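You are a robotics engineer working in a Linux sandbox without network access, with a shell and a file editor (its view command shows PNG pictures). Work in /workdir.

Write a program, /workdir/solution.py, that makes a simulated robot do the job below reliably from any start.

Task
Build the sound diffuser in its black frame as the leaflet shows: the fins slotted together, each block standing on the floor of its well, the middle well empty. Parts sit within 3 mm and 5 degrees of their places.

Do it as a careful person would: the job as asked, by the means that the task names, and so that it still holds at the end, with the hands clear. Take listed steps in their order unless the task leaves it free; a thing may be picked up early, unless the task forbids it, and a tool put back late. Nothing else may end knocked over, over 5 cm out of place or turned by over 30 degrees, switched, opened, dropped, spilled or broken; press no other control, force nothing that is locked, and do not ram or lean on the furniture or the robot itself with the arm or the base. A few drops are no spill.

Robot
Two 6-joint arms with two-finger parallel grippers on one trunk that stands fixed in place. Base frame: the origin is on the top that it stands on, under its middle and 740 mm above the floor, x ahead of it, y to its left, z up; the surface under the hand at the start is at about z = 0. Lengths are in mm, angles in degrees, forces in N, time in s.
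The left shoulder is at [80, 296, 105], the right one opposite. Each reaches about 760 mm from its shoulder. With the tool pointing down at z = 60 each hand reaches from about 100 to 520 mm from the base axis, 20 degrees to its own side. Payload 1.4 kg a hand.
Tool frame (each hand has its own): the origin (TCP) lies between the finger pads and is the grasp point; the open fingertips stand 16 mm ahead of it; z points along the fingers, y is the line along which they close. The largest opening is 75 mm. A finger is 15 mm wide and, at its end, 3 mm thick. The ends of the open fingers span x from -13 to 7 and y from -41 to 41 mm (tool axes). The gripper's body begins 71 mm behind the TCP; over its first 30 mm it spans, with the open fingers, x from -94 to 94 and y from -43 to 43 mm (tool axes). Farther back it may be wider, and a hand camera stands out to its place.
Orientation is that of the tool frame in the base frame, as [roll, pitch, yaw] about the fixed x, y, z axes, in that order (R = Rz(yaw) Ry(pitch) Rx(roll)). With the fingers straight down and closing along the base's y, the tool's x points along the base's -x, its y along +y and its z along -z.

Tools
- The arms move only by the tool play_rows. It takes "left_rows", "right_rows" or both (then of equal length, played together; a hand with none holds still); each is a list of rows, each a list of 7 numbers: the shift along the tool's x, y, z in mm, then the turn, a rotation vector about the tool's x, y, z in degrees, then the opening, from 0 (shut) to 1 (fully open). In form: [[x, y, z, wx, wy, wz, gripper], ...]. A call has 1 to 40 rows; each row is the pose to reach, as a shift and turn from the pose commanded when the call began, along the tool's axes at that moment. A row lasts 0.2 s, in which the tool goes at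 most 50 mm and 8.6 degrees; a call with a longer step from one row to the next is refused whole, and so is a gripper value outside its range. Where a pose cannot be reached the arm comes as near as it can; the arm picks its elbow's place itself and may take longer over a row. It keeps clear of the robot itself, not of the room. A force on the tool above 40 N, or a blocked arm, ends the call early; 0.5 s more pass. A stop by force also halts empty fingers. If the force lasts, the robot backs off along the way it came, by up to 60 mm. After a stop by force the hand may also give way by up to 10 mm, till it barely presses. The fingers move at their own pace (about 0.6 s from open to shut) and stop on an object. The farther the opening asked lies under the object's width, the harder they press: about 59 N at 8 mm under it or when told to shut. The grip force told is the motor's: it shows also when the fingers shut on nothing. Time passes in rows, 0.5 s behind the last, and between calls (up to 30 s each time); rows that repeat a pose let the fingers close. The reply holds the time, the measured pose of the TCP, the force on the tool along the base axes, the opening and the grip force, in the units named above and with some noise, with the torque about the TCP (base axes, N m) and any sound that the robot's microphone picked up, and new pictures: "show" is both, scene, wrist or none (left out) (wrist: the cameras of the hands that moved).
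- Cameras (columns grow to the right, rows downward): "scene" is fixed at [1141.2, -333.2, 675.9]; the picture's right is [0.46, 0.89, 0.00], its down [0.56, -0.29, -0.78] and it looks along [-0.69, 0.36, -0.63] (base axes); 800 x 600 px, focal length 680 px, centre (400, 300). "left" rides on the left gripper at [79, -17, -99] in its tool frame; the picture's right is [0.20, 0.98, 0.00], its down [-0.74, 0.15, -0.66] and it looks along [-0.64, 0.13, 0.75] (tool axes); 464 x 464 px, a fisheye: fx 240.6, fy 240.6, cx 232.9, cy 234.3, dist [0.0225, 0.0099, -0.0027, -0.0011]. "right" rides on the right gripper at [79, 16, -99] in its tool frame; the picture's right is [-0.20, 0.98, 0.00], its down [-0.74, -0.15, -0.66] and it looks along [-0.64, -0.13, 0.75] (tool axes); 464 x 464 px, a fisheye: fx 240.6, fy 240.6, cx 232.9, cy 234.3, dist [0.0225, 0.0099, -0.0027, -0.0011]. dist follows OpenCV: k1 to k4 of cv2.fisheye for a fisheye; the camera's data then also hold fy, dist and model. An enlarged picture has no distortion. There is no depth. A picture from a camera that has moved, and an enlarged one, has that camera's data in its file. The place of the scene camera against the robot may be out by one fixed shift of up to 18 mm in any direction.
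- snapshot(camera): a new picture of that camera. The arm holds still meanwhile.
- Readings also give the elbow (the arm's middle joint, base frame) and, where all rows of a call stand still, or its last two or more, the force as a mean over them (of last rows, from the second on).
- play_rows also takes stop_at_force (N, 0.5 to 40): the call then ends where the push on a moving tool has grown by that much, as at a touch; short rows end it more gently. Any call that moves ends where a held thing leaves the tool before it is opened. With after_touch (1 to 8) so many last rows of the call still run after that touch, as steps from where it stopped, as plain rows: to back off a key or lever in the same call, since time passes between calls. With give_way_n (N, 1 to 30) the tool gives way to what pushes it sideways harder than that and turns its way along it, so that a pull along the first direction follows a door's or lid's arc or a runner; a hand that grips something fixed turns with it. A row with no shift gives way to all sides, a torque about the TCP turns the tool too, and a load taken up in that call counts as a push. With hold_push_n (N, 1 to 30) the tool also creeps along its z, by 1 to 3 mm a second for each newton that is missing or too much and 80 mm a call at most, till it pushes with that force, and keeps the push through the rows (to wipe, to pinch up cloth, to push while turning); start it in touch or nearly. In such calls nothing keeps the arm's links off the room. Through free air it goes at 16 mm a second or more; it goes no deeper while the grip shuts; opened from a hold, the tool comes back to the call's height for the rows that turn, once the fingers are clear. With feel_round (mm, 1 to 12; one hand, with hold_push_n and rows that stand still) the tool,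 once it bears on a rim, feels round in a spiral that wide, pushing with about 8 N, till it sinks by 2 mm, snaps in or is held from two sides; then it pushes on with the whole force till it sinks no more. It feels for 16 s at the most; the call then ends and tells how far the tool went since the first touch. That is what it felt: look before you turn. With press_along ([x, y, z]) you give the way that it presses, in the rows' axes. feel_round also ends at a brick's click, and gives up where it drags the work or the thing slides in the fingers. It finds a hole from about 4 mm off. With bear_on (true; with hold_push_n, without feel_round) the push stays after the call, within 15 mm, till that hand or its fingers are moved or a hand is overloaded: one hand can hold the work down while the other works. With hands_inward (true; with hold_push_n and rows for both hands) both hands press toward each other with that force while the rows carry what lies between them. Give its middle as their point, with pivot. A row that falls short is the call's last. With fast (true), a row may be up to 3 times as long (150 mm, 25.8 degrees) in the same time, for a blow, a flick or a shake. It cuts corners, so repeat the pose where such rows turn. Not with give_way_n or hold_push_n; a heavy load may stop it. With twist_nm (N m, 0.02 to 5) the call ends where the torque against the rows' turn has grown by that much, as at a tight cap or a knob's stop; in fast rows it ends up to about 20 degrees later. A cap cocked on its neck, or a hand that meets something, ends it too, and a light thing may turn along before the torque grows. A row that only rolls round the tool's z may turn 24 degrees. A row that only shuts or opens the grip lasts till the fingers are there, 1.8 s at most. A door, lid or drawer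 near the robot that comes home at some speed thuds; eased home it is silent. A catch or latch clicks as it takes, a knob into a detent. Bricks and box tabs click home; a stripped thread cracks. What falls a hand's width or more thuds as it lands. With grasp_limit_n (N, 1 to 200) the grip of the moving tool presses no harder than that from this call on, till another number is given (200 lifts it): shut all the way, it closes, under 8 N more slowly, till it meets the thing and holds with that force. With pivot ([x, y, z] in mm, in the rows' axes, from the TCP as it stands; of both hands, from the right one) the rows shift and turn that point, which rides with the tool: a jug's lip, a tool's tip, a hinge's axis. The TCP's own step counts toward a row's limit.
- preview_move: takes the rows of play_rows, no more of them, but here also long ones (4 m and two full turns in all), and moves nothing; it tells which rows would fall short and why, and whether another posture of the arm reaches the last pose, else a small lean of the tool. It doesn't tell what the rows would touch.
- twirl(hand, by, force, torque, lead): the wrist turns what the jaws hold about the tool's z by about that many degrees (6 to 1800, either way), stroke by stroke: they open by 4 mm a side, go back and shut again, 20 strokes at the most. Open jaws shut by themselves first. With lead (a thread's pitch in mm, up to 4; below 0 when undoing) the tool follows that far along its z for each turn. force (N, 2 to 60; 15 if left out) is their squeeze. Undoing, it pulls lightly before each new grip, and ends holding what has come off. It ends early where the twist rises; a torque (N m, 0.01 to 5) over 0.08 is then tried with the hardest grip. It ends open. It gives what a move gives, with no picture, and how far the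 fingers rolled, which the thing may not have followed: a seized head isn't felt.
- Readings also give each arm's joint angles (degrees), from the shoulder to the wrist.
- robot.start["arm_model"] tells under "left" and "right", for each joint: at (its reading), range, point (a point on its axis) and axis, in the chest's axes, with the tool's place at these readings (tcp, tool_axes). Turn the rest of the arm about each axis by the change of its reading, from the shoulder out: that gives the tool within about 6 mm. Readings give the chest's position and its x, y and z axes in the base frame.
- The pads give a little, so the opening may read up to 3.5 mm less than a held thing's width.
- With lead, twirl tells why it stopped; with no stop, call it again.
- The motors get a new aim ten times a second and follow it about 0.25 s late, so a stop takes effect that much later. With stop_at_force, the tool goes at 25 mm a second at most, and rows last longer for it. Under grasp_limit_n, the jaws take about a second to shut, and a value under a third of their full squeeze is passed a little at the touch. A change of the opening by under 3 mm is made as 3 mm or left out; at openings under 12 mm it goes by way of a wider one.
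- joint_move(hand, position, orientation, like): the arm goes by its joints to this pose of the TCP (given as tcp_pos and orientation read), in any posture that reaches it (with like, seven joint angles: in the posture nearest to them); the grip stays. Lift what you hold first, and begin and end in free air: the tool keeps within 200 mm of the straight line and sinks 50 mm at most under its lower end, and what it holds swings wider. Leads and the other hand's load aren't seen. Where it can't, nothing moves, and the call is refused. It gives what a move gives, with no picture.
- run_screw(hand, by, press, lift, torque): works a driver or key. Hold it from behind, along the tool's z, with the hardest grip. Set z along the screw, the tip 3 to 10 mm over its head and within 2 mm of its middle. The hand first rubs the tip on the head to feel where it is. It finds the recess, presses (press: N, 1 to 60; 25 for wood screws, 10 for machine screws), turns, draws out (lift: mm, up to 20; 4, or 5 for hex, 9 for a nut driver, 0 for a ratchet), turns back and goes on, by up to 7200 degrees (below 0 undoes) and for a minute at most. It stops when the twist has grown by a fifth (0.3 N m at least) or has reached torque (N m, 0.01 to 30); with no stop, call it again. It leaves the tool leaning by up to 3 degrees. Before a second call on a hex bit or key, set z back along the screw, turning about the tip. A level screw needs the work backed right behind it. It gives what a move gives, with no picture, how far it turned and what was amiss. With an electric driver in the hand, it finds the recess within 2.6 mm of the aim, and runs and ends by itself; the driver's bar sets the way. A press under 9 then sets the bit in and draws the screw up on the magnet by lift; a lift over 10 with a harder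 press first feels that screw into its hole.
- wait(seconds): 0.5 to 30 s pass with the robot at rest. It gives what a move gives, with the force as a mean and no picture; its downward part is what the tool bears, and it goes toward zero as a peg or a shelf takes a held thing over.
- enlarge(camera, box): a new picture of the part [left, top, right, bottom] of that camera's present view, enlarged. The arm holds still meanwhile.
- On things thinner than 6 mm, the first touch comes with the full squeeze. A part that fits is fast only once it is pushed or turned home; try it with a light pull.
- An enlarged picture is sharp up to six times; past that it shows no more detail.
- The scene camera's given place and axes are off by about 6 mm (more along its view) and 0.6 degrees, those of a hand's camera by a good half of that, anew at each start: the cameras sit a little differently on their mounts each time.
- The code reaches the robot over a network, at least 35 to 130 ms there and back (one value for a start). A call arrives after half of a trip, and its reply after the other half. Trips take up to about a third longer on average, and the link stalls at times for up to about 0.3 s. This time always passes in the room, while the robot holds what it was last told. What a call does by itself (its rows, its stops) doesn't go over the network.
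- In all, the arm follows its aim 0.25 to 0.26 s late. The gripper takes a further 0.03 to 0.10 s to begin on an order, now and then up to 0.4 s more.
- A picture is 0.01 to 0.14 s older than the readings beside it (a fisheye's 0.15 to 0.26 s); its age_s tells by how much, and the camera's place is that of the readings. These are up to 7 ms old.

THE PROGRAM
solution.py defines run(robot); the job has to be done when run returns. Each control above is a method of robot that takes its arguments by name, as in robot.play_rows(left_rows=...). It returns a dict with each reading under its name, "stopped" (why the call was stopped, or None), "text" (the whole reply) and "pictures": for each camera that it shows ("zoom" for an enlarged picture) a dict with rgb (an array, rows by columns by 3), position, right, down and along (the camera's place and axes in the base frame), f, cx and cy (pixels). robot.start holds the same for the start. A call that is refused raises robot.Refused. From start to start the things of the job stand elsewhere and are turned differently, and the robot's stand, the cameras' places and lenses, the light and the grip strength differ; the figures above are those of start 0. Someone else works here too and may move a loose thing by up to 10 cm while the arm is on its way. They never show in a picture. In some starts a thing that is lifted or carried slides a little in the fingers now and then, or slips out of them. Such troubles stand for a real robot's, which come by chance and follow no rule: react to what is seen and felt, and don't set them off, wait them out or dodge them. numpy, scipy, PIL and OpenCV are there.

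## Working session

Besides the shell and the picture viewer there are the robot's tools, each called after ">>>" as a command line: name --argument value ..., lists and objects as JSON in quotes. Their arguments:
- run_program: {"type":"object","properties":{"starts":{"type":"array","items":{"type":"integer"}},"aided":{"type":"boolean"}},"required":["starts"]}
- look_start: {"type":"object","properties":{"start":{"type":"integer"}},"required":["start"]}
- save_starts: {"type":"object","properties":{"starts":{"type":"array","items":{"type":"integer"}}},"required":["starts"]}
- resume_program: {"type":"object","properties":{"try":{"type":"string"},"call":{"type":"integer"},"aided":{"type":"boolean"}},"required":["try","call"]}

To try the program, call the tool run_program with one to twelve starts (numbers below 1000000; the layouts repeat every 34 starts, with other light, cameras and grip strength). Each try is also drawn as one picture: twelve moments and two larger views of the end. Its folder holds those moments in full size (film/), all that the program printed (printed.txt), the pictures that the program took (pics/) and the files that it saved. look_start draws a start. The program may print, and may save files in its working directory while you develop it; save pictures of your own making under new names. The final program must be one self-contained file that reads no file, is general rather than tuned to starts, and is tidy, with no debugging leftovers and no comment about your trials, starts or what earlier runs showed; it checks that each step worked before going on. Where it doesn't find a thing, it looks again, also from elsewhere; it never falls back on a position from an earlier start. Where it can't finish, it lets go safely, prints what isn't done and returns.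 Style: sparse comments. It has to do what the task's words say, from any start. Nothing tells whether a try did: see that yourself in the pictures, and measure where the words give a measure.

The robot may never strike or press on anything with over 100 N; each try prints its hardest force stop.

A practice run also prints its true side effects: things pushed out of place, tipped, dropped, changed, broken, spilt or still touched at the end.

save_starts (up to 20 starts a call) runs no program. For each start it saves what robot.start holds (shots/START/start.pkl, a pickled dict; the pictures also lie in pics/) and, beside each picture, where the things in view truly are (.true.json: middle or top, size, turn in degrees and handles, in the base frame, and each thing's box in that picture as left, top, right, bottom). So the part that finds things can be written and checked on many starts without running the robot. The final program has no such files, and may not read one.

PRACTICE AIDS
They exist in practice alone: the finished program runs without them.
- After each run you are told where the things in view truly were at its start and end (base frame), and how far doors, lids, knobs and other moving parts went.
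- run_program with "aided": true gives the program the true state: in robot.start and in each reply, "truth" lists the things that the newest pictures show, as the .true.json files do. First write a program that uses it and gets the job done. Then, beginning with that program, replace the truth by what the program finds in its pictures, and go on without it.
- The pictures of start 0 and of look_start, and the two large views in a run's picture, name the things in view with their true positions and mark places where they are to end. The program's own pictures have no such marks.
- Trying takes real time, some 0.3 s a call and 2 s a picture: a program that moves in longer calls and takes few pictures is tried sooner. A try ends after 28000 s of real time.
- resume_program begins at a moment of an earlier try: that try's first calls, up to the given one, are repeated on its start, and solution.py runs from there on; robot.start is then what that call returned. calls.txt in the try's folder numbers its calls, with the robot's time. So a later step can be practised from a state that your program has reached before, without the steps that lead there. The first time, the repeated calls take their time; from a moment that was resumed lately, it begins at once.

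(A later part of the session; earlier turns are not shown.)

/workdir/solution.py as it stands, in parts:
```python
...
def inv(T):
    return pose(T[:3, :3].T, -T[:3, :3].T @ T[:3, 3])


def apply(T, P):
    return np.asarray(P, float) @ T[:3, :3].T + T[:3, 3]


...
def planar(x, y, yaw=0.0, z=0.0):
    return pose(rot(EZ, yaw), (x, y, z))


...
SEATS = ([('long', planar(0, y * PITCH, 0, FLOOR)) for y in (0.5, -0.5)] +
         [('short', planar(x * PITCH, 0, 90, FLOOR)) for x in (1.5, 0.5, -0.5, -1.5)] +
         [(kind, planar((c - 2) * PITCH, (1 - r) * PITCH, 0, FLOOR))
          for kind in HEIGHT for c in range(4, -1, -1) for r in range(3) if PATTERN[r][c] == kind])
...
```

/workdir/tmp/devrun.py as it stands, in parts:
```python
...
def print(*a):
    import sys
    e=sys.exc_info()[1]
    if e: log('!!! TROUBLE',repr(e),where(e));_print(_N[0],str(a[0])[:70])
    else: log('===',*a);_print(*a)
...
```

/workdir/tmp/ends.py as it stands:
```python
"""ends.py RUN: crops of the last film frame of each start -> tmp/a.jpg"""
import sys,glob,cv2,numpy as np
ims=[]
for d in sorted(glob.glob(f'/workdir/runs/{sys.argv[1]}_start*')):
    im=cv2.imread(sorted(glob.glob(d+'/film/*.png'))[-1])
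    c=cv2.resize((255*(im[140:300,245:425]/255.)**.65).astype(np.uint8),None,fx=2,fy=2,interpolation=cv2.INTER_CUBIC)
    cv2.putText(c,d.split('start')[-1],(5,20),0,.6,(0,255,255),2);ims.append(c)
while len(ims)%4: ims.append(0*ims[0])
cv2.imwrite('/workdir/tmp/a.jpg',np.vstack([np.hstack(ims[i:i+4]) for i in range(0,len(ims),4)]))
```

>>> run_program --starts '[262,263,264,265,270,271,272,273,274,275,283,295]'

```text
start 262: the program ran to its end; ended at 852 s after 404 calls; force stops 0; side effects: none; picture: runs/080_start262/film.png
truly, at the start (base frame, mm): diffuser frame middle [501.0, -98.0, 18.0], turned 7.0 degrees; long fin middle [760.0, 37.0, 22.0], turned 0.0 degrees; long fin middle [760.0, 75.0, 22.0], turned 0.0 degrees; short fin middle [760.0, -115.0, 22.0], turned 0.0 degrees; short fin middle [760.0, -77.0, 22.0], turned 0.0 degrees; short fin middle [760.0, -39.0, 22.0], turned 0.0 degrees; short fin middle [760.0, -1.0, 22.0], turned 0.0 degrees; maple diffuser block middle [339.0, -171.0, 25.0], turned -22.0 degrees; maple diffuser block middle [265.0, -233.0, 25.0], turned -28.0 degrees; maple diffuser block middle [274.0, -121.0, 25.0], turned 38.0 degrees; maple diffuser block middle [336.0, -51.0, 25.0], turned 2.0 degrees; bamboo diffuser block middle [270.0, -44.0, 34.0], turned 16.0 degrees; bamboo diffuser block middle [195.0, -51.0, 34.0], turned -6.0 degrees; bamboo diffuser block middle [109.0, -35.0, 34.0], turned -11.0 degrees; padauk diffuser block middle [417.0, 73.0, 43.0], turned -22.0 degrees; padauk diffuser block middle [273.0, 24.0, 43.0], turned 0.0 degrees
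truly, at the end (base frame, mm): diffuser frame middle [498.0, -110.0, 18.0], turned -6.0 degrees; long fin middle [500.0, -90.0, 35.0], turned -6.0 degrees; long fin middle [496.0, -131.0, 35.0], turned -6.0 degrees; short fin middle [559.0, -117.0, 35.0], turned 84.0 degrees; short fin middle [518.0, -113.0, 35.0], turned 84.0 degrees; maple diffuser block middle [461.0, -65.0, 43.0], turned -5.0 degrees; maple diffuser block middle [579.0, -119.0, 43.0], turned -96.0 degrees; maple diffuser block middle [534.0, -156.0, 43.0], turned -6.0 degrees; maple diffuser block middle [453.0, -147.0, 43.0], turned -6.0 degrees; bamboo diffuser block middle [417.0, -103.0, 52.0], turned -6.0 degrees; bamboo diffuser block middle [494.0, -152.0, 52.0], turned -96.0 degrees; bamboo diffuser block middle [543.0, -74.0, 52.0], turned -96.0 degrees; padauk diffuser block middle [421.0, -62.0, 61.0], turned -96.0 degrees; padauk diffuser block middle [539.0, -115.0, 61.0], turned -96.0 degrees; padauk diffuser block middle [584.0, -78.0, 61.0], turned -96.0 degrees; walnut diffuser block middle [502.0, -69.0, 70.0], turned -95.0 degrees
Setback: stopped in row 4 (right hand): the held thing left the tool; the commanded pose is now the measured one
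The diffuser is built.

start 263: the program ran to its end; ended at 883 s after 432 calls; force stops 0; side effects: none; picture: runs/080_start263/film.png
truly, at the start (base frame, mm): diffuser frame middle [510.0, -97.0, 18.0], turned 21.0 degrees; long fin middle [760.0, 37.0, 22.0], turned 0.0 degrees; long fin middle [760.0, 75.0, 22.0], turned 0.0 degrees; short fin middle [760.0, -115.0, 22.0], turned 0.0 degrees; short fin middle [760.0, -77.0, 22.0], turned 0.0 degrees; short fin middle [760.0, -39.0, 22.0], turned 0.0 degrees; short fin middle [760.0, -1.0, 22.0], turned 0.0 degrees; maple diffuser block middle [313.0, -183.0, 25.0], turned 26.0 degrees; maple diffuser block middle [290.0, -109.0, 25.0], turned -7.0 degrees; maple diffuser block middle [207.0, -196.0, 25.0], turned 16.0 degrees; maple diffuser block middle [343.0, -54.0, 25.0], turned 9.0 degrees; bamboo diffuser block middle [272.0, -41.0, 34.0], turned -24.0 degrees; bamboo diffuser block middle [169.0, 42.0, 34.0], turned -12.0 degrees; bamboo diffuser block middle [189.0, -45.0, 34.0], turned 21.0 degrees; padauk diffuser block middle [336.0, 22.0, 43.0], turned 4.0 degrees; padauk diffuser block middle [254.0, 92.0, 43.0], turned 20.0 degrees
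truly, at the end (base frame, mm): diffuser frame middle [498.0, -106.0, 18.0], turned -3.0 degrees; long fin middle [499.0, -86.0, 35.0], turned -3.0 degrees; long fin middle [497.0, -127.0, 35.0], turned -3.0 degrees; short fin middle [559.0, -110.0, 35.0], turned 87.0 degrees; short fin middle [518.0, -108.0, 35.0], turned 87.0 degrees; short fin middle [477.0, -106.0, 35.0], turned 87.0 degrees; short fin middle [436.0, -104.0, 35.0], turned 87.0 degrees; maple diffuser block middle [536.0, -150.0, 43.0], turned -3.0 degrees; maple diffuser block middle [459.0, -64.0, 43.0], turned -93.0 degrees; maple diffuser block middle [580.0, -111.0, 43.0], turned -93.0 degrees; maple diffuser block middle [455.0, -146.0, 43.0], turned -3.0 degrees; bamboo diffuser block middle [496.0, -148.0, 52.0], turned -93.0 degrees; bamboo diffuser block middle [416.0, -103.0, 52.0], turned 87.0 degrees; bamboo diffuser block middle [540.0, -68.0, 52.0], turned -3.0 degrees; padauk diffuser block middle [538.0, -109.0, 61.0], turned -93.0 degrees; padauk diffuser block middle [418.0, -62.0, 61.0], turned -93.0 degrees
Setback: stopped in row 2 (right hand): the held thing left the tool; the commanded pose is now the measured one
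Setback: stopped in row 10 (right hand): the held thing left the tool; the commanded pose is now the measured one
The diffuser is built.

start 264: the program ran to its end; ended at 815 s after 396 calls; force stops 0; side effects: none; picture: runs/080_start264/film.png
truly, at the start (base frame, mm): diffuser frame middle [511.0, -12.0, 18.0], turned -3.0 degrees; long fin middle [760.0, 37.0, 22.0], turned 0.0 degrees; long fin middle [760.0, 75.0, 22.0], turned 0.0 degrees; short fin middle [760.0, -115.0, 22.0], turned 0.0 degrees; short fin middle [760.0, -77.0, 22.0], turned 0.0 degrees; short fin middle [760.0, -39.0, 22.0], turned 0.0 degrees; short fin middle [760.0, -1.0, 22.0], turned 0.0 degrees; maple diffuser block middle [337.0, -122.0, 25.0], turned -34.0 degrees; maple diffuser block middle [250.0, -194.0, 25.0], turned 9.0 degrees; maple diffuser block middle [184.0, -157.0, 25.0], turned 25.0 degrees; maple diffuser block middle [429.0, -136.0, 25.0], turned -23.0 degrees; bamboo diffuser block middle [259.0, -40.0, 34.0], turned 13.0 degrees; bamboo diffuser block middle [179.0, -47.0, 34.0], turned 4.0 degrees; bamboo diffuser block middle [83.0, -136.0, 34.0], turned 13.0 degrees; padauk diffuser block middle [337.0, 47.0, 43.0], turned 17.0 degrees; padauk diffuser block middle [257.0, 28.0, 43.0], turned -13.0 degrees
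truly, at the end (base frame, mm): diffuser frame middle [514.0, -20.0, 18.0], turned -8.0 degrees; long fin middle [517.0, 0.0, 35.0], turned -8.0 degrees; long fin middle [511.0, -40.0, 35.0], turned -8.0 degrees; short fin middle [575.0, -29.0, 35.0], turned 82.0 degrees; short fin middle [534.0, -23.0, 35.0], turned 82.0 degrees; short fin middle [453.0, -12.0, 35.0], turned 82.0 degrees; maple diffuser block middle [478.0, 26.0, 43.0], turned -97.0 degrees; maple diffuser block middle [548.0, -66.0, 43.0], turned -8.0 degrees; maple diffuser block middle [595.0, -32.0, 43.0], turned -8.0 degrees; maple diffuser block middle [468.0, -55.0, 43.0], turned -98.0 degrees; bamboo diffuser block middle [433.0, -10.0, 52.0], turned -8.0 degrees; bamboo diffuser block middle [508.0, -61.0, 52.0], turned -98.0 degrees; bamboo diffuser block middle [560.0, 15.0, 52.0], turned -8.0 degrees; padauk diffuser block middle [438.0, 31.0, 61.0], turned -98.0 degrees; padauk diffuser block middle [554.0, -26.0, 61.0], turned -98.0 degrees; padauk diffuser block middle [600.0, 9.0, 61.0], turned -8.0 degrees
The diffuser is built.

start 265: the program ran to its end; ended at 972 s after 465 calls; force stops 0; side effects: none; picture: runs/080_start265/film.png
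truly, at the start (base frame, mm): diffuser frame middle [503.0, -92.0, 18.0], turned -6.0 degrees; long fin middle [760.0, 37.0, 22.0], turned 0.0 degrees; long fin middle [760.0, 75.0, 22.0], turned 0.0 degrees; short fin middle [760.0, -115.0, 22.0], turned 0.0 degrees; short fin middle [760.0, -77.0, 22.0], turned 0.0 degrees; short fin middle [760.0, -39.0, 22.0], turned 0.0 degrees; short fin middle [760.0, -1.0, 22.0], turned 0.0 degrees; maple diffuser block middle [328.0, -103.0, 25.0], turned -2.0 degrees; maple diffuser block middle [333.0, -204.0, 25.0], turned 21.0 degrees; maple diffuser block middle [248.0, -110.0, 25.0], turned 2.0 degrees; maple diffuser block middle [323.0, -33.0, 25.0], turned 13.0 degrees; bamboo diffuser block middle [245.0, -167.0, 34.0], turned 7.0 degrees; bamboo diffuser block middle [258.0, -23.0, 34.0], turned -38.0 degrees; bamboo diffuser block middle [111.0, -111.0, 34.0], turned -27.0 degrees; padauk diffuser block middle [338.0, 26.0, 43.0], turned -4.0 degrees; padauk diffuser block middle [259.0, 52.0, 43.0], turned -34.0 degrees
truly, at the end (base frame, mm): diffuser frame middle [503.0, -101.0, 18.0], turned -7.0 degrees; long fin middle [506.0, -81.0, 35.0], turned -7.0 degrees; long fin middle [501.0, -121.0, 35.0], turned -7.0 degrees; short fin middle [564.0, -109.0, 35.0], turned 83.0 degrees; short fin middle [524.0, -104.0, 35.0], turned 83.0 degrees; short fin middle [483.0, -99.0, 35.0], turned 83.0 degrees; short fin middle [442.0, -94.0, 35.0], turned 83.0 degrees; maple diffuser block middle [468.0, -56.0, 43.0], turned -6.0 degrees; maple diffuser block middle [539.0, -147.0, 43.0], turned -7.0 degrees; maple diffuser block middle [584.0, -111.0, 43.0], turned -97.0 degrees; maple diffuser block middle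 [458.0, -137.0, 43.0], turned -97.0 degrees; bamboo diffuser block middle [499.0, -142.0, 52.0], turned -7.0 degrees; bamboo diffuser block middle [422.0, -92.0, 52.0], turned -97.0 degrees; bamboo diffuser block middle [549.0, -65.0, 52.0], turned -97.0 degrees; padauk diffuser block middle [427.0, -51.0, 61.0], turned -7.0 degrees; padauk diffuser block middle [544.0, -106.0, 61.0], turned -97.0 degrees
Setback: stopped in row 1 (right hand): the held thing left the tool; the commanded pose is now the measured one
Setback: stopped in row 4 (right hand): the held thing left the tool; the commanded pose is now the measured one
The diffuser is built.

start 270: the program ran to its end; ended at 882 s after 429 calls; force stops 0; side effects: none; picture: runs/080_start270/film.png
truly, at the start (base frame, mm): diffuser frame middle [518.0, -51.0, 18.0], turned -2.0 degrees; long fin middle [760.0, 37.0, 22.0], turned 0.0 degrees; long fin middle [760.0, 75.0, 22.0], turned 0.0 degrees; short fin middle [760.0, -115.0, 22.0], turned 0.0 degrees; short fin middle [760.0, -77.0, 22.0], turned 0.0 degrees; short fin middle [760.0, -39.0, 22.0], turned 0.0 degrees; short fin middle [760.0, -1.0, 22.0], turned 0.0 degrees; maple diffuser block middle [355.0, -117.0, 25.0], turned 29.0 degrees; maple diffuser block middle [341.0, -198.0, 25.0], turned 14.0 degrees; maple diffuser block middle [265.0, -147.0, 25.0], turned -6.0 degrees; maple diffuser block middle [314.0, -51.0, 25.0], turned 7.0 degrees; bamboo diffuser block middle [251.0, -26.0, 34.0], turned -9.0 degrees; bamboo diffuser block middle [194.0, -43.0, 34.0], turned -4.0 degrees; bamboo diffuser block middle [101.0, -129.0, 34.0], turned 0.0 degrees; padauk diffuser block middle [339.0, 20.0, 43.0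], turned 11.0 degrees; padauk diffuser block middle [260.0, 76.0, 43.0], turned 7.0 degrees
truly, at the end (base frame, mm): diffuser frame middle [506.0, -62.0, 18.0], turned -5.0 degrees; long fin middle [508.0, -42.0, 35.0], turned -5.0 degrees; long fin middle [504.0, -83.0, 35.0], turned -5.0 degrees; short fin middle [567.0, -69.0, 35.0], turned 84.0 degrees; short fin middle [526.0, -65.0, 35.0], turned 85.0 degrees; short fin middle [486.0, -61.0, 35.0], turned 85.0 degrees; short fin middle [445.0, -57.0, 35.0], turned 85.0 degrees; maple diffuser block middle [588.0, -71.0, 43.0], turned -96.0 degrees; maple diffuser block middle [469.0, -18.0, 43.0], turned -5.0 degrees; maple diffuser block middle [543.0, -108.0, 43.0], turned -5.0 degrees; maple diffuser block middle [462.0, -100.0, 43.0], turned -5.0 degrees; bamboo diffuser block middle [424.0, -56.0, 52.0], turned -95.0 degrees; bamboo diffuser block middle [502.0, -104.0, 52.0], turned -5.0 degrees; bamboo diffuser block middle [551.0, -25.0, 52.0], turned -5.0 degrees; padauk diffuser block middle [428.0, -15.0, 61.0], turned -95.0 degrees; padauk diffuser block middle [547.0, -67.0, 61.0], turned -6.0 degrees
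The diffuser is built.

start 271: the program ran to its end; ended at 892 s after 417 calls; force stops 0; side effects: none; picture: runs/080_start271/film.png
truly, at the start (base frame, mm): diffuser frame middle [512.0, -11.0, 18.0], turned -3.0 degrees; long fin middle [760.0, 37.0, 22.0], turned 0.0 degrees; long fin middle [760.0, 75.0, 22.0], turned 0.0 degrees; short fin middle [760.0, -115.0, 22.0], turned 0.0 degrees; short fin middle [760.0, -77.0, 22.0], turned 0.0 degrees; short fin middle [760.0, -39.0, 22.0], turned 0.0 degrees; short fin middle [760.0, -1.0, 22.0], turned 0.0 degrees; maple diffuser block middle [428.0, -194.0, 25.0], turned 37.0 degrees; maple diffuser block middle [291.0, -118.0, 25.0], turned 9.0 degrees; maple diffuser block middle [194.0, -179.0, 25.0], turned -14.0 degrees; maple diffuser block middle [362.0, -159.0, 25.0], turned -15.0 degrees; bamboo diffuser block middle [251.0, -45.0, 34.0], turned 12.0 degrees; bamboo diffuser block middle [192.0, 25.0, 34.0], turned 22.0 degrees; bamboo diffuser block middle [83.0, -96.0, 34.0], turned 24.0 degrees; padauk diffuser block middle [321.0, 40.0, 43.0], turned -2.0 degrees; padauk diffuser block middle [262.0, 25.0, 43.0], turned -2.0 degrees
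truly, at the end (base frame, mm): diffuser frame middle [513.0, -19.0, 18.0], turned -7.0 degrees; long fin middle [515.0, 1.0, 35.0], turned -7.0 degrees; long fin middle [510.0, -39.0, 35.0], turned -7.0 degrees; short fin middle [574.0, -26.0, 35.0], turned 83.0 degrees; short fin middle [533.0, -21.0, 35.0], turned 83.0 degrees; short fin middle [492.0, -17.0, 35.0], turned 83.0 degrees; short fin middle [452.0, -12.0, 35.0], turned 84.0 degrees; maple diffuser block middle [548.0, -64.0, 43.0], turned -7.0 degrees; maple diffuser block middle [467.0, -55.0, 43.0], turned -7.0 degrees; maple diffuser block middle [594.0, -28.0, 43.0], turned -97.0 degrees; maple diffuser block middle [476.0, 26.0, 43.0], turned -6.0 degrees; bamboo diffuser block middle [508.0, -60.0, 52.0], turned -6.0 degrees; bamboo diffuser block middle [431.0, -10.0, 52.0], turned -7.0 degrees; bamboo diffuser block middle [558.0, 18.0, 52.0], turned -97.0 degrees; padauk diffuser block middle [553.0, -24.0, 61.0], turned -97.0 degrees; padauk diffuser block middle [599.0, 12.0, 61.0], turned -97.0 degrees
The diffuser is built.

start 272: the program ran to its end; ended at 857 s after 407 calls; force stops 0; side effects: none; picture: runs/080_start272/film.png
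truly, at the start (base frame, mm): diffuser frame middle [489.0, -79.0, 18.0], turned 5.0 degrees; long fin middle [760.0, 37.0, 22.0], turned 0.0 degrees; long fin middle [760.0, 75.0, 22.0], turned 0.0 degrees; short fin middle [760.0, -115.0, 22.0], turned 0.0 degrees; short fin middle [760.0, -77.0, 22.0], turned 0.0 degrees; short fin middle [760.0, -39.0, 22.0], turned 0.0 degrees; short fin middle [760.0, -1.0, 22.0], turned 0.0 degrees; maple diffuser block middle [335.0, -172.0, 25.0], turned 7.0 degrees; maple diffuser block middle [269.0, -200.0, 25.0], turned 3.0 degrees; maple diffuser block middle [157.0, -147.0, 25.0], turned -20.0 degrees; maple diffuser block middle [313.0, -112.0, 25.0], turned 12.0 degrees; bamboo diffuser block middle [251.0, -53.0, 34.0], turned 0.0 degrees; bamboo diffuser block middle [193.0, -33.0, 34.0], turned -8.0 degrees; bamboo diffuser block middle [120.0, -29.0, 34.0], turned 9.0 degrees; padauk diffuser block middle [405.0, 77.0, 43.0], turned -14.0 degrees; padauk diffuser block middle [258.0, 27.0, 43.0], turned -8.0 degrees
truly, at the end (base frame, mm): diffuser frame middle [499.0, -89.0, 18.0], turned -5.0 degrees; long fin middle [501.0, -69.0, 35.0], turned -5.0 degrees; long fin middle [497.0, -110.0, 35.0], turned -5.0 degrees; short fin middle [560.0, -95.0, 35.0], turned 85.0 degrees; short fin middle [520.0, -91.0, 35.0], turned 85.0 degrees; short fin middle [479.0, -88.0, 35.0], turned 85.0 degrees; short fin middle [438.0, -85.0, 35.0], turned 85.0 degrees; maple diffuser block middle [461.0, -45.0, 43.0], turned -5.0 degrees; maple diffuser block middle [536.0, -134.0, 43.0], turned -5.0 degrees; maple diffuser block middle [581.0, -97.0, 43.0], turned -5.0 degrees; maple diffuser block middle [455.0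, -127.0, 43.0], turned -5.0 degrees; bamboo diffuser block middle [418.0, -82.0, 52.0], turned -95.0 degrees; bamboo diffuser block middle [495.0, -131.0, 52.0], turned -95.0 degrees; bamboo diffuser block middle [543.0, -52.0, 52.0], turned -95.0 degrees; padauk diffuser block middle [421.0, -42.0, 61.0], turned -95.0 degrees; padauk diffuser block middle [540.0, -93.0, 61.0], turned -95.0 degrees
Setback: stopped in row 1 (right hand): the held thing left the tool; the commanded pose is now the measured one
The diffuser is built.

start 273: the program ran to its end; ended at 839 s after 407 calls; force stops 0; side effects: none; picture: runs/080_start273/film.png
truly, at the start (base frame, mm): diffuser frame middle [513.0, -19.0, 18.0], turned -5.0 degrees; long fin middle [760.0, 37.0, 22.0], turned 0.0 degrees; long fin middle [760.0, 75.0, 22.0], turned 0.0 degrees; short fin middle [760.0, -115.0, 22.0], turned 0.0 degrees; short fin middle [760.0, -77.0, 22.0], turned 0.0 degrees; short fin middle [760.0, -39.0, 22.0], turned 0.0 degrees; short fin middle [760.0, -1.0, 22.0], turned 0.0 degrees; maple diffuser block middle [310.0, -174.0, 25.0], turned 34.0 degrees; maple diffuser block middle [245.0, -181.0, 25.0], turned 0.0 degrees; maple diffuser block middle [173.0, -186.0, 25.0], turned 22.0 degrees; maple diffuser block middle [324.0, -103.0, 25.0], turned 17.0 degrees; bamboo diffuser block middle [273.0, -44.0, 34.0], turned -5.0 degrees; bamboo diffuser block middle [270.0, 88.0, 34.0], turned -35.0 degrees; bamboo diffuser block middle [123.0, -122.0, 34.0], turned -20.0 degrees; padauk diffuser block middle [338.0, 21.0, 43.0], turned -2.0 degrees; padauk diffuser block middle [280.0, 20.0, 43.0], turned -1.0 degrees
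truly, at the end (base frame, mm): diffuser frame middle [512.0, -37.0, 18.0], turned -10.0 degrees; long fin middle [516.0, -18.0, 35.0], turned -10.0 degrees; long fin middle [509.0, -58.0, 35.0], turned -10.0 degrees; short fin middle [573.0, -49.0, 35.0], turned 80.0 degrees; short fin middle [532.0, -41.0, 35.0], turned 80.0 degrees; short fin middle [492.0, -34.0, 35.0], turned 80.0 degrees; short fin middle [452.0, -27.0, 35.0], turned 80.0 degrees; maple diffuser block middle [479.0, 10.0, 43.0], turned -10.0 degrees; maple diffuser block middle [545.0, -85.0, 43.0], turned -10.0 degrees; maple diffuser block middle [593.0, -53.0, 43.0], turned -100.0 degrees; maple diffuser block middle [464.0, -71.0, 43.0], turned -10.0 degrees; bamboo diffuser block middle [505.0, -78.0, 52.0], turned -100.0 degrees; bamboo diffuser block middle [432.0, -24.0, 52.0], turned -100.0 degrees; bamboo diffuser block middle [560.0, -5.0, 52.0], turned -11.0 degrees; padauk diffuser block middle [438.0, 16.0, 61.0], turned -100.0 degrees; padauk diffuser block middle [552.0, -45.0, 61.0], turned -10.0 degrees
Setback: a maple part is not where it was
The diffuser is built.

start 274: the program ran to its end; ended at 873 s after 406 calls; force stops 0; side effects: none; picture: runs/080_start274/film.png
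truly, at the start (base frame, mm): diffuser frame middle [499.0, -57.0, 18.0], turned -24.0 degrees; long fin middle [760.0, 37.0, 22.0], turned 0.0 degrees; long fin middle [760.0, 75.0, 22.0], turned 0.0 degrees; short fin middle [760.0, -115.0, 22.0], turned 0.0 degrees; short fin middle [760.0, -77.0, 22.0], turned 0.0 degrees; short fin middle [760.0, -39.0, 22.0], turned 0.0 degrees; short fin middle [760.0, -1.0, 22.0], turned 0.0 degrees; maple diffuser block middle [386.0, -212.0, 25.0], turned 22.0 degrees; maple diffuser block middle [267.0, -203.0, 25.0], turned -11.0 degrees; maple diffuser block middle [220.0, -137.0, 25.0], turned -14.0 degrees; maple diffuser block middle [329.0, -20.0, 25.0], turned 14.0 degrees; bamboo diffuser block middle [270.0, -52.0, 34.0], turned 0.0 degrees; bamboo diffuser block middle [184.0, -17.0, 34.0], turned 18.0 degrees; bamboo diffuser block middle [127.0, -152.0, 34.0], turned -20.0 degrees; padauk diffuser block middle [319.0, 42.0, 43.0], turned 7.0 degrees; padauk diffuser block middle [253.0, 28.0, 43.0], turned 4.0 degrees
truly, at the end (base frame, mm): diffuser frame middle [503.0, -66.0, 18.0], turned -7.0 degrees; long fin middle [505.0, -46.0, 35.0], turned -7.0 degrees; long fin middle [500.0, -87.0, 35.0], turned -7.0 degrees; short fin middle [564.0, -74.0, 35.0], turned 83.0 degrees; short fin middle [523.0, -69.0, 35.0], turned 83.0 degrees; short fin middle [482.0, -64.0, 35.0], turned 83.0 degrees; short fin middle [442.0, -59.0, 35.0], turned 83.0 degrees; maple diffuser block middle [466.0, -21.0, 43.0], turned -7.0 degrees; maple diffuser block middle [538.0, -112.0, 43.0], turned -7.0 degrees; maple diffuser block middle [584.0, -77.0, 43.0], turned -97.0 degrees; maple diffuser block middle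 [457.0, -103.0, 43.0], turned -97.0 degrees; bamboo diffuser block middle [421.0, -57.0, 52.0], turned -97.0 degrees; bamboo diffuser block middle [497.0, -108.0, 52.0], turned -97.0 degrees; bamboo diffuser block middle [548.0, -31.0, 52.0], turned -7.0 degrees; padauk diffuser block middle [543.0, -72.0, 61.0], turned -97.0 degrees; padauk diffuser block middle [589.0, -36.0, 61.0], turned -97.0 degrees
Setback: a maple part is not where it was
The diffuser is built.

start 275: the program ran to its end; ended at 896 s after 422 calls; force stops 0; side effects: none; picture: runs/080_start275/film.png
truly, at the start (base frame, mm): diffuser frame middle [515.0, -78.0, 18.0], turned -8.0 degrees; long fin middle [760.0, 37.0, 22.0], turned 0.0 degrees; long fin middle [760.0, 75.0, 22.0], turned 0.0 degrees; short fin middle [760.0, -115.0, 22.0], turned 0.0 degrees; short fin middle [760.0, -77.0, 22.0], turned 0.0 degrees; short fin middle [760.0, -39.0, 22.0], turned 0.0 degrees; short fin middle [760.0, -1.0, 22.0], turned 0.0 degrees; maple diffuser block middle [345.0, -199.0, 25.0], turned 19.0 degrees; maple diffuser block middle [262.0, -204.0, 25.0], turned 14.0 degrees; maple diffuser block middle [331.0, -140.0, 25.0], turned -1.0 degrees; maple diffuser block middle [350.0, -75.0, 25.0], turned 10.0 degrees; bamboo diffuser block middle [268.0, -27.0, 34.0], turned -3.0 degrees; bamboo diffuser block middle [210.0, -44.0, 34.0], turned 0.0 degrees; bamboo diffuser block middle [106.0, -127.0, 34.0], turned 29.0 degrees; padauk diffuser block middle [327.0, 48.0, 43.0], turned -7.0 degrees; padauk diffuser block middle [259.0, 54.0, 43.0], turned -10.0 degrees
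truly, at the end (base frame, mm): diffuser frame middle [511.0, -87.0, 18.0], turned -12.0 degrees; long fin middle [515.0, -67.0, 35.0], turned -12.0 degrees; long fin middle [506.0, -107.0, 35.0], turned -12.0 degrees; short fin middle [570.0, -101.0, 35.0], turned 77.0 degrees; short fin middle [530.0, -92.0, 35.0], turned 77.0 degrees; short fin middle [491.0, -83.0, 35.0], turned 78.0 degrees; short fin middle [451.0, -74.0, 35.0], turned 78.0 degrees; maple diffuser block middle [591.0, -105.0, 43.0], turned -102.0 degrees; maple diffuser block middle [541.0, -136.0, 43.0], turned -12.0 degrees; maple diffuser block middle [479.0, -39.0, 43.0], turned -12.0 degrees; maple diffuser block middle [462.0, -119.0, 43.0], turned -13.0 degrees; bamboo diffuser block middle [430.0, -70.0, 52.0], turned -102.0 degrees; bamboo diffuser block middle [502.0, -128.0, 52.0], turned -12.0 degrees; bamboo diffuser block middle [559.0, -56.0, 52.0], turned -103.0 degrees; padauk diffuser block middle [439.0, -30.0, 61.0], turned -102.0 degrees; padauk diffuser block middle [550.0, -96.0, 61.0], turned -103.0 degrees
Setback: stopped in row 8 (right hand): the held thing left the tool; the commanded pose is now the measured one
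The diffuser is built.

start 283: the program ran to its end; ended at 1138 s after 558 calls; force stops 0; side effects: none; picture: runs/080_start283/film.png
truly, at the start (base frame, mm): diffuser frame middle [498.0, -49.0, 18.0], turned -18.0 degrees; long fin middle [760.0, 37.0, 22.0], turned 0.0 degrees; long fin middle [760.0, 75.0, 22.0], turned 0.0 degrees; short fin middle [760.0, -115.0, 22.0], turned 0.0 degrees; short fin middle [760.0, -77.0, 22.0], turned 0.0 degrees; short fin middle [760.0, -39.0, 22.0], turned 0.0 degrees; short fin middle [760.0, -1.0, 22.0], turned 0.0 degrees; maple diffuser block middle [315.0, -181.0, 25.0], turned -17.0 degrees; maple diffuser block middle [254.0, -128.0, 25.0], turned -11.0 degrees; maple diffuser block middle [152.0, -17.0, 25.0], turned 31.0 degrees; maple diffuser block middle [331.0, -43.0, 25.0], turned 4.0 degrees; bamboo diffuser block middle [272.0, -38.0, 34.0], turned 10.0 degrees; bamboo diffuser block middle [215.0, 13.0, 34.0], turned 5.0 degrees; bamboo diffuser block middle [130.0, -85.0, 34.0], turned -34.0 degrees; padauk diffuser block middle [331.0, 24.0, 43.0], turned -6.0 degrees; padauk diffuser block middle [267.0, 78.0, 43.0], turned -9.0 degrees
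truly, at the end (base frame, mm): diffuser frame middle [505.0, -60.0, 18.0], turned -7.0 degrees; long fin middle [508.0, -40.0, 35.0], turned -7.0 degrees; long fin middle [503.0, -81.0, 35.0], turned -7.0 degrees; short fin middle [566.0, -69.0, 35.0], turned 82.0 degrees; short fin middle [525.0, -63.0, 35.0], turned 83.0 degrees; short fin middle [485.0, -58.0, 35.0], turned 83.0 degrees; short fin middle [444.0, -53.0, 35.0], turned 83.0 degrees; maple diffuser block middle [540.0, -107.0, 43.0], turned -97.0 degrees; maple diffuser block middle [587.0, -71.0, 43.0], turned -98.0 degrees; maple diffuser block middle [470.0, -15.0, 43.0], turned -7.0 degrees; maple diffuser block middle [459.0, -96.0, 43.0], turned -7.0 degrees; bamboo diffuser block middle [500.0, -101.0, 52.0], turned -7.0 degrees; bamboo diffuser block middle [424.0, -50.0, 52.0], turned -97.0 degrees; bamboo diffuser block middle [551.0, -25.0, 52.0], turned -98.0 degrees; padauk diffuser block middle [592.0, -31.0, 61.0], turned -98.0 degrees; padauk diffuser block middle [429.0, -10.0, 61.0], turned -97.0 degrees
Setback: something is in the way
Setback: a fin does not go in
Setback: a fin does not go in
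Setback: a maple part is not where it was
The diffuser is built.

start 295: the program ran to its end; ended at 874 s after 417 calls; force stops 0; side effects: none; picture: runs/080_start295/film.png
truly, at the start (base frame, mm): diffuser frame middle [497.0, -11.0, 18.0], turned 1.0 degrees; long fin middle [760.0, 37.0, 22.0], turned 0.0 degrees; long fin middle [760.0, 75.0, 22.0], turned 0.0 degrees; short fin middle [760.0, -115.0, 22.0], turned 0.0 degrees; short fin middle [760.0, -77.0, 22.0], turned 0.0 degrees; short fin middle [760.0, -39.0, 22.0], turned 0.0 degrees; short fin middle [760.0, -1.0, 22.0], turned 0.0 degrees; maple diffuser block middle [334.0, -209.0, 25.0], turned 8.0 degrees; maple diffuser block middle [393.0, -204.0, 25.0], turned 26.0 degrees; maple diffuser block middle [250.0, -159.0, 25.0], turned 15.0 degrees; maple diffuser block middle [335.0, -113.0, 25.0], turned 0.0 degrees; bamboo diffuser block middle [395.0, -126.0, 34.0], turned 22.0 degrees; bamboo diffuser block middle [209.0, -37.0, 34.0], turned -20.0 degrees; bamboo diffuser block middle [91.0, -40.0, 34.0], turned 22.0 degrees; padauk diffuser block middle [283.0, -48.0, 43.0], turned 106.0 degrees; padauk diffuser block middle [241.0, 61.0, 43.0], turned 2.0 degrees
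truly, at the end (base frame, mm): diffuser frame middle [510.0, -24.0, 18.0], turned -7.0 degrees; long fin middle [512.0, -4.0, 35.0], turned -7.0 degrees; long fin middle [507.0, -45.0, 35.0], turned -6.0 degrees; short fin middle [571.0, -32.0, 35.0], turned 83.0 degrees; short fin middle [530.0, -27.0, 35.0], turned 83.0 degrees; short fin middle [489.0, -23.0, 35.0], turned 84.0 degrees; short fin middle [449.0, -18.0, 35.0], turned 84.0 degrees; maple diffuser block middle [473.0, 21.0, 43.0], turned -6.0 degrees; maple diffuser block middle [591.0, -34.0, 43.0], turned -96.0 degrees; maple diffuser block middle [545.0, -70.0, 43.0], turned -6.0 degrees; maple diffuser block middle [464.0, -61.0, 43.0], turned -7.0 degrees; bamboo diffuser block middle [428.0, -15.0, 52.0], turned -6.0 degrees; bamboo diffuser block middle [505.0, -66.0, 52.0], turned -97.0 degrees; bamboo diffuser block middle [555.0, 12.0, 52.0], turned -97.0 degrees; padauk diffuser block middle [596.0, 7.0, 61.0], turned 83.0 degrees; padauk diffuser block middle [433.0, 25.0, 61.0], turned -6.0 degrees
The diffuser is built.
```

```bash
cd /workdir; python tmp/ends.py 080; cmp solution.py runs/080_start262/solution.py && cmp solution.py tmp/final_d.py && echo same; ls runs/080_start262; cat runs/080_start262/printed.txt
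```

```text
same
calls.txt
film
film.png
pics
printed.txt
solution.py
Setback: stopped in row 4 (right hand): the held thing left the tool; the commanded pose is now the measured one
The diffuser is built.
```

View /workdir/tmp/a.jpg

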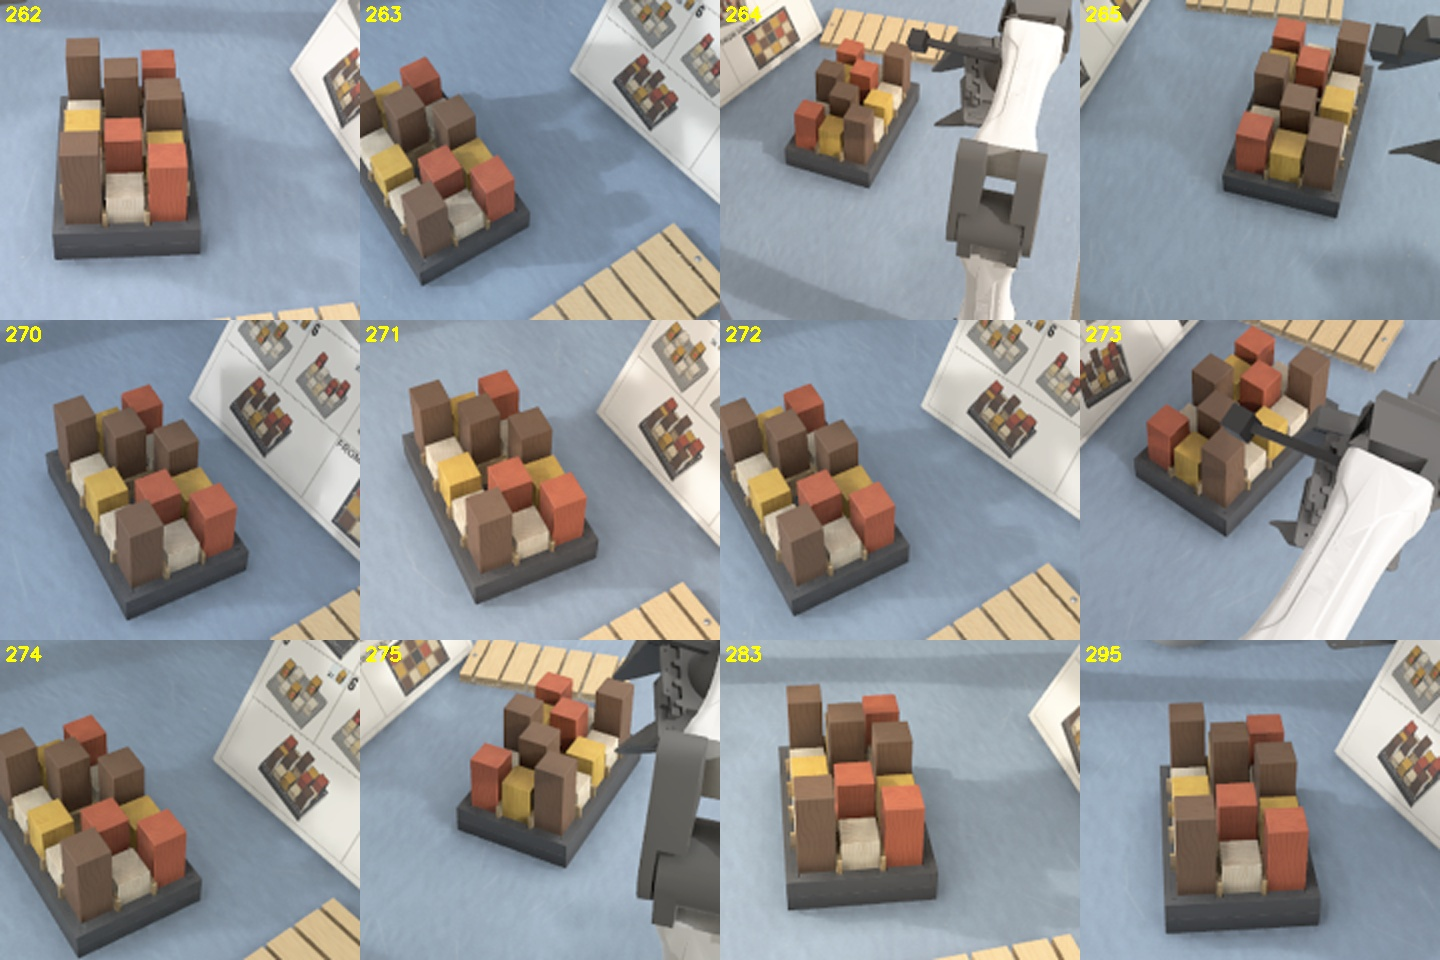

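View /workdir/runs/080_start283/film.png

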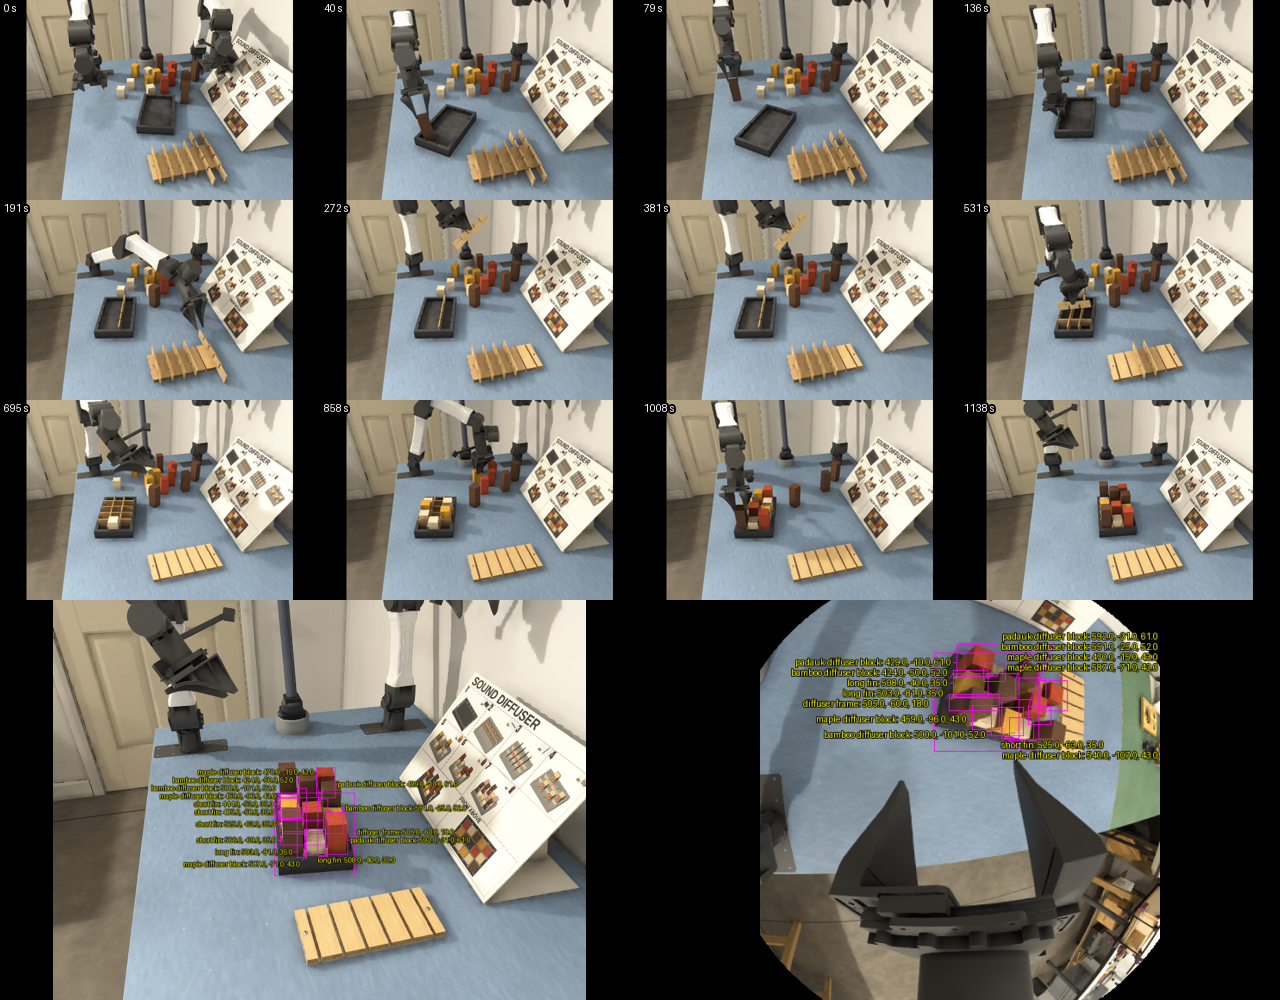

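```bash
cd /workdir && cat > tmp/t144.py <<'E'
exec(open('/workdir/tmp/dev.py').read())
D='''262 498 -110 -6|l 500 -90 -6;l 496 -131 -6;s 559 -117 84;s 518 -113 84;m 461 -65 -5;m 579 -119 -96;m 534 -156 -6;m 453 -147 -6;b 417 -103 -6;b 494 -152 -96;b 543 -74 -96;p 421 -62 -96;p 539 -115 -96;p 584 -78 -96;w 502 -69 -95
263 498 -106 -3|l 499 -86 -3;l 497 -127 -3;s 559 -110 87;s 518 -108 87;s 477 -106 87;s 436 -104 87;m 536 -150 -3;m 459 -64 -93;m 580 -111 -93;m 455 -146 -3;b 496 -148 -93;b 416 -103 87;b 540 -68 -3;p 538 -109 -93;p 418 -62 -93
264 514 -20 -8|l 517 0 -8;l 511 -40 -8;s 575 -29 82;s 534 -23 82;s 453 -12 82;m 478 26 -97;m 548 -66 -8;m 595 -32 -8;m 468 -55 -98;b 433 -10 -8;b 508 -61 -98;b 560 15 -8;p 438 31 -98;p 554 -26 -98;p 600 9 -8
265 503 -101 -7|l 506 -81 -7;l 501 -121 -7;s 564 -109 83;s 524 -104 83;s 483 -99 83;s 442 -94 83;m 468 -56 -6;m 539 -147 -7;m 584 -111 -97;m 458 -137 -97;b 499 -142 -7;b 422 -92 -97;b 549 -65 -97;p 427 -51 -7;p 544 -106 -97
270 506 -62 -5|l 508 -42 -5;l 504 -83 -5;s 567 -69 84;s 526 -65 85;s 486 -61 85;s 445 -57 85;m 588 -71 -96;m 469 -18 -5;m 543 -108 -5;m 462 -100 -5;b 424 -56 -95;b 502 -104 -5;b 551 -25 -5;p 428 -15 -95;p 547 -67 -6
271 513 -19 -7|l 515 1 -7;l 510 -39 -7;s 574 -26 83;s 533 -21 83;s 492 -17 83;s 452 -12 84;m 548 -64 -7;m 467 -55 -7;m 594 -28 -97;m 476 26 -6;b 508 -60 -6;b 431 -10 -7;b 558 18 -97;p 553 -24 -97;p 599 12 -97
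272 499 -89 -5|l 501 -69 -5;l 497 -110 -5;s 560 -95 85;s 520 -91 85;s 479 -88 85;s 438 -85 85;m 461 -45 -5;m 536 -134 -5;m 581 -97 -5;m 455 -127 -5;b 418 -82 -95;b 495 -131 -95;b 543 -52 -95;p 421 -42 -95;p 540 -93 -95
273 512 -37 -10|l 516 -18 -10;l 509 -58 -10;s 573 -49 80;s 532 -41 80;s 492 -34 80;s 452 -27 80;m 479 10 -10;m 545 -85 -10;m 593 -53 -100;m 464 -71 -10;b 505 -78 -100;b 432 -24 -100;b 560 -5 -11;p 438 16 -100;p 552 -45 -10
274 503 -66 -7|l 505 -46 -7;l 500 -87 -7;s 564 -74 83;s 523 -69 83;s 482 -64 83;s 442 -59 83;m 466 -21 -7;m 538 -112 -7;m 584 -77 -97;m 457 -103 -97;b 421 -57 -97;b 497 -108 -97;b 548 -31 -7;p 543 -72 -97;p 589 -36 -97
275 511 -87 -12|l 515 -67 -12;l 506 -107 -12;s 570 -101 77;s 530 -92 77;s 491 -83 78;s 451 -74 78;m 591 -105 -102;m 541 -136 -12;m 479 -39 -12;m 462 -119 -13;b 430 -70 -102;b 502 -128 -12;b 559 -56 -103;p 439 -30 -102;p 550 -96 -103
283 505 -60 -7|l 508 -40 -7;l 503 -81 -7;s 566 -69 82;s 525 -63 83;s 485 -58 83;s 444 -53 83;m 540 -107 -97;m 587 -71 -98;m 470 -15 -7;m 459 -96 -7;b 500 -101 -7;b 424 -50 -97;b 551 -25 -98;p 592 -31 -98;p 429 -10 -97
295 510 -24 -7|l 512 -4 -7;l 507 -45 -6;s 571 -32 83;s 530 -27 83;s 489 -23 84;s 449 -18 84;m 473 21 -6;m 591 -34 -96;m 545 -70 -6;m 464 -61 -7;b 428 -15 -6;b 505 -66 -97;b 555 12 -97;p 596 7 83;p 433 25 -6'''
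for line in D.split('\n'):
    h,ps=line.split('|');n,x,y,a=map(int,h.split());F=planar(x,y,a);mm=[];dg=[]
    for p in ps.split(';'):
        k,*v=p.split();v=list(map(int,v));q=apply(inv(F),(*v[:2],0))
        mm.append(min(math.dist(q[:2],S[:2,3]) for kind,S in SEATS if kind[0]==k));dg.append(abs((v[2]-a+45)%90-45))
    print(n,round(max(mm),1),max(dg))
E
python tmp/t144.py; grep -n '#' solution.py | cut -c1-150; grep -nE "open\(|pickle|truth|imwrite|imread|sleep|print\(|import " solution.py; grep -niE "\b(start [0-9]|trial|run [0-9]|earlier)" solution.py; wc -l solution.py; cmp solution.py runs/080_start295/solution.py && echo same
```

```text
262 1.7 1
263 1.4 0
264 1.4 1
265 1.1 1
270 1.9 1
271 1.5 1
272 1.4 0
273 1.8 1
274 1.6 0
275 1.7 1
283 1.8 1
295 1.8 1
17:# Poses and the arm's kinematics
89:# Shapes
179:# Fitting edges to a picture
405:# What is known of the scene
639:        # A guess comes from the picture, so it must tell nothing about the arm.
644:# Finding things by their colour
732:# Free room
815:# Moving the arm
1037:# The job
1039:# The leaflet's view from above.
1052:# Seen from the rack: where the frame is out of the hand's way, and where a fin is stood for a new grip.
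1056:# Within this distance of the shoulder the fingers may also lean toward the camera's side.
1144:    # Looking
1321:    # Holding
1356:    # Blocks
1520:    # The frame
1578:    # Fins
1586:            # Without the twist, this roll lays the fingertip's edge flat on the fin.
1748:    # The whole job
6:import collections
7:import contextlib
8:import functools
9:import itertools
10:import math
12:import cv2
13:import numpy as np
14:from scipy.spatial import ConvexHull
15:from scipy.spatial.transform import Rotation
1816:                print(f'Setback: {trouble}')
1828:        print('Not done. Parts still to be placed:', ', '.join(f'{n} {kind}' for kind, n in left.items()))
1830:        print('The diffuser is built.')
1830 solution.py
same
```

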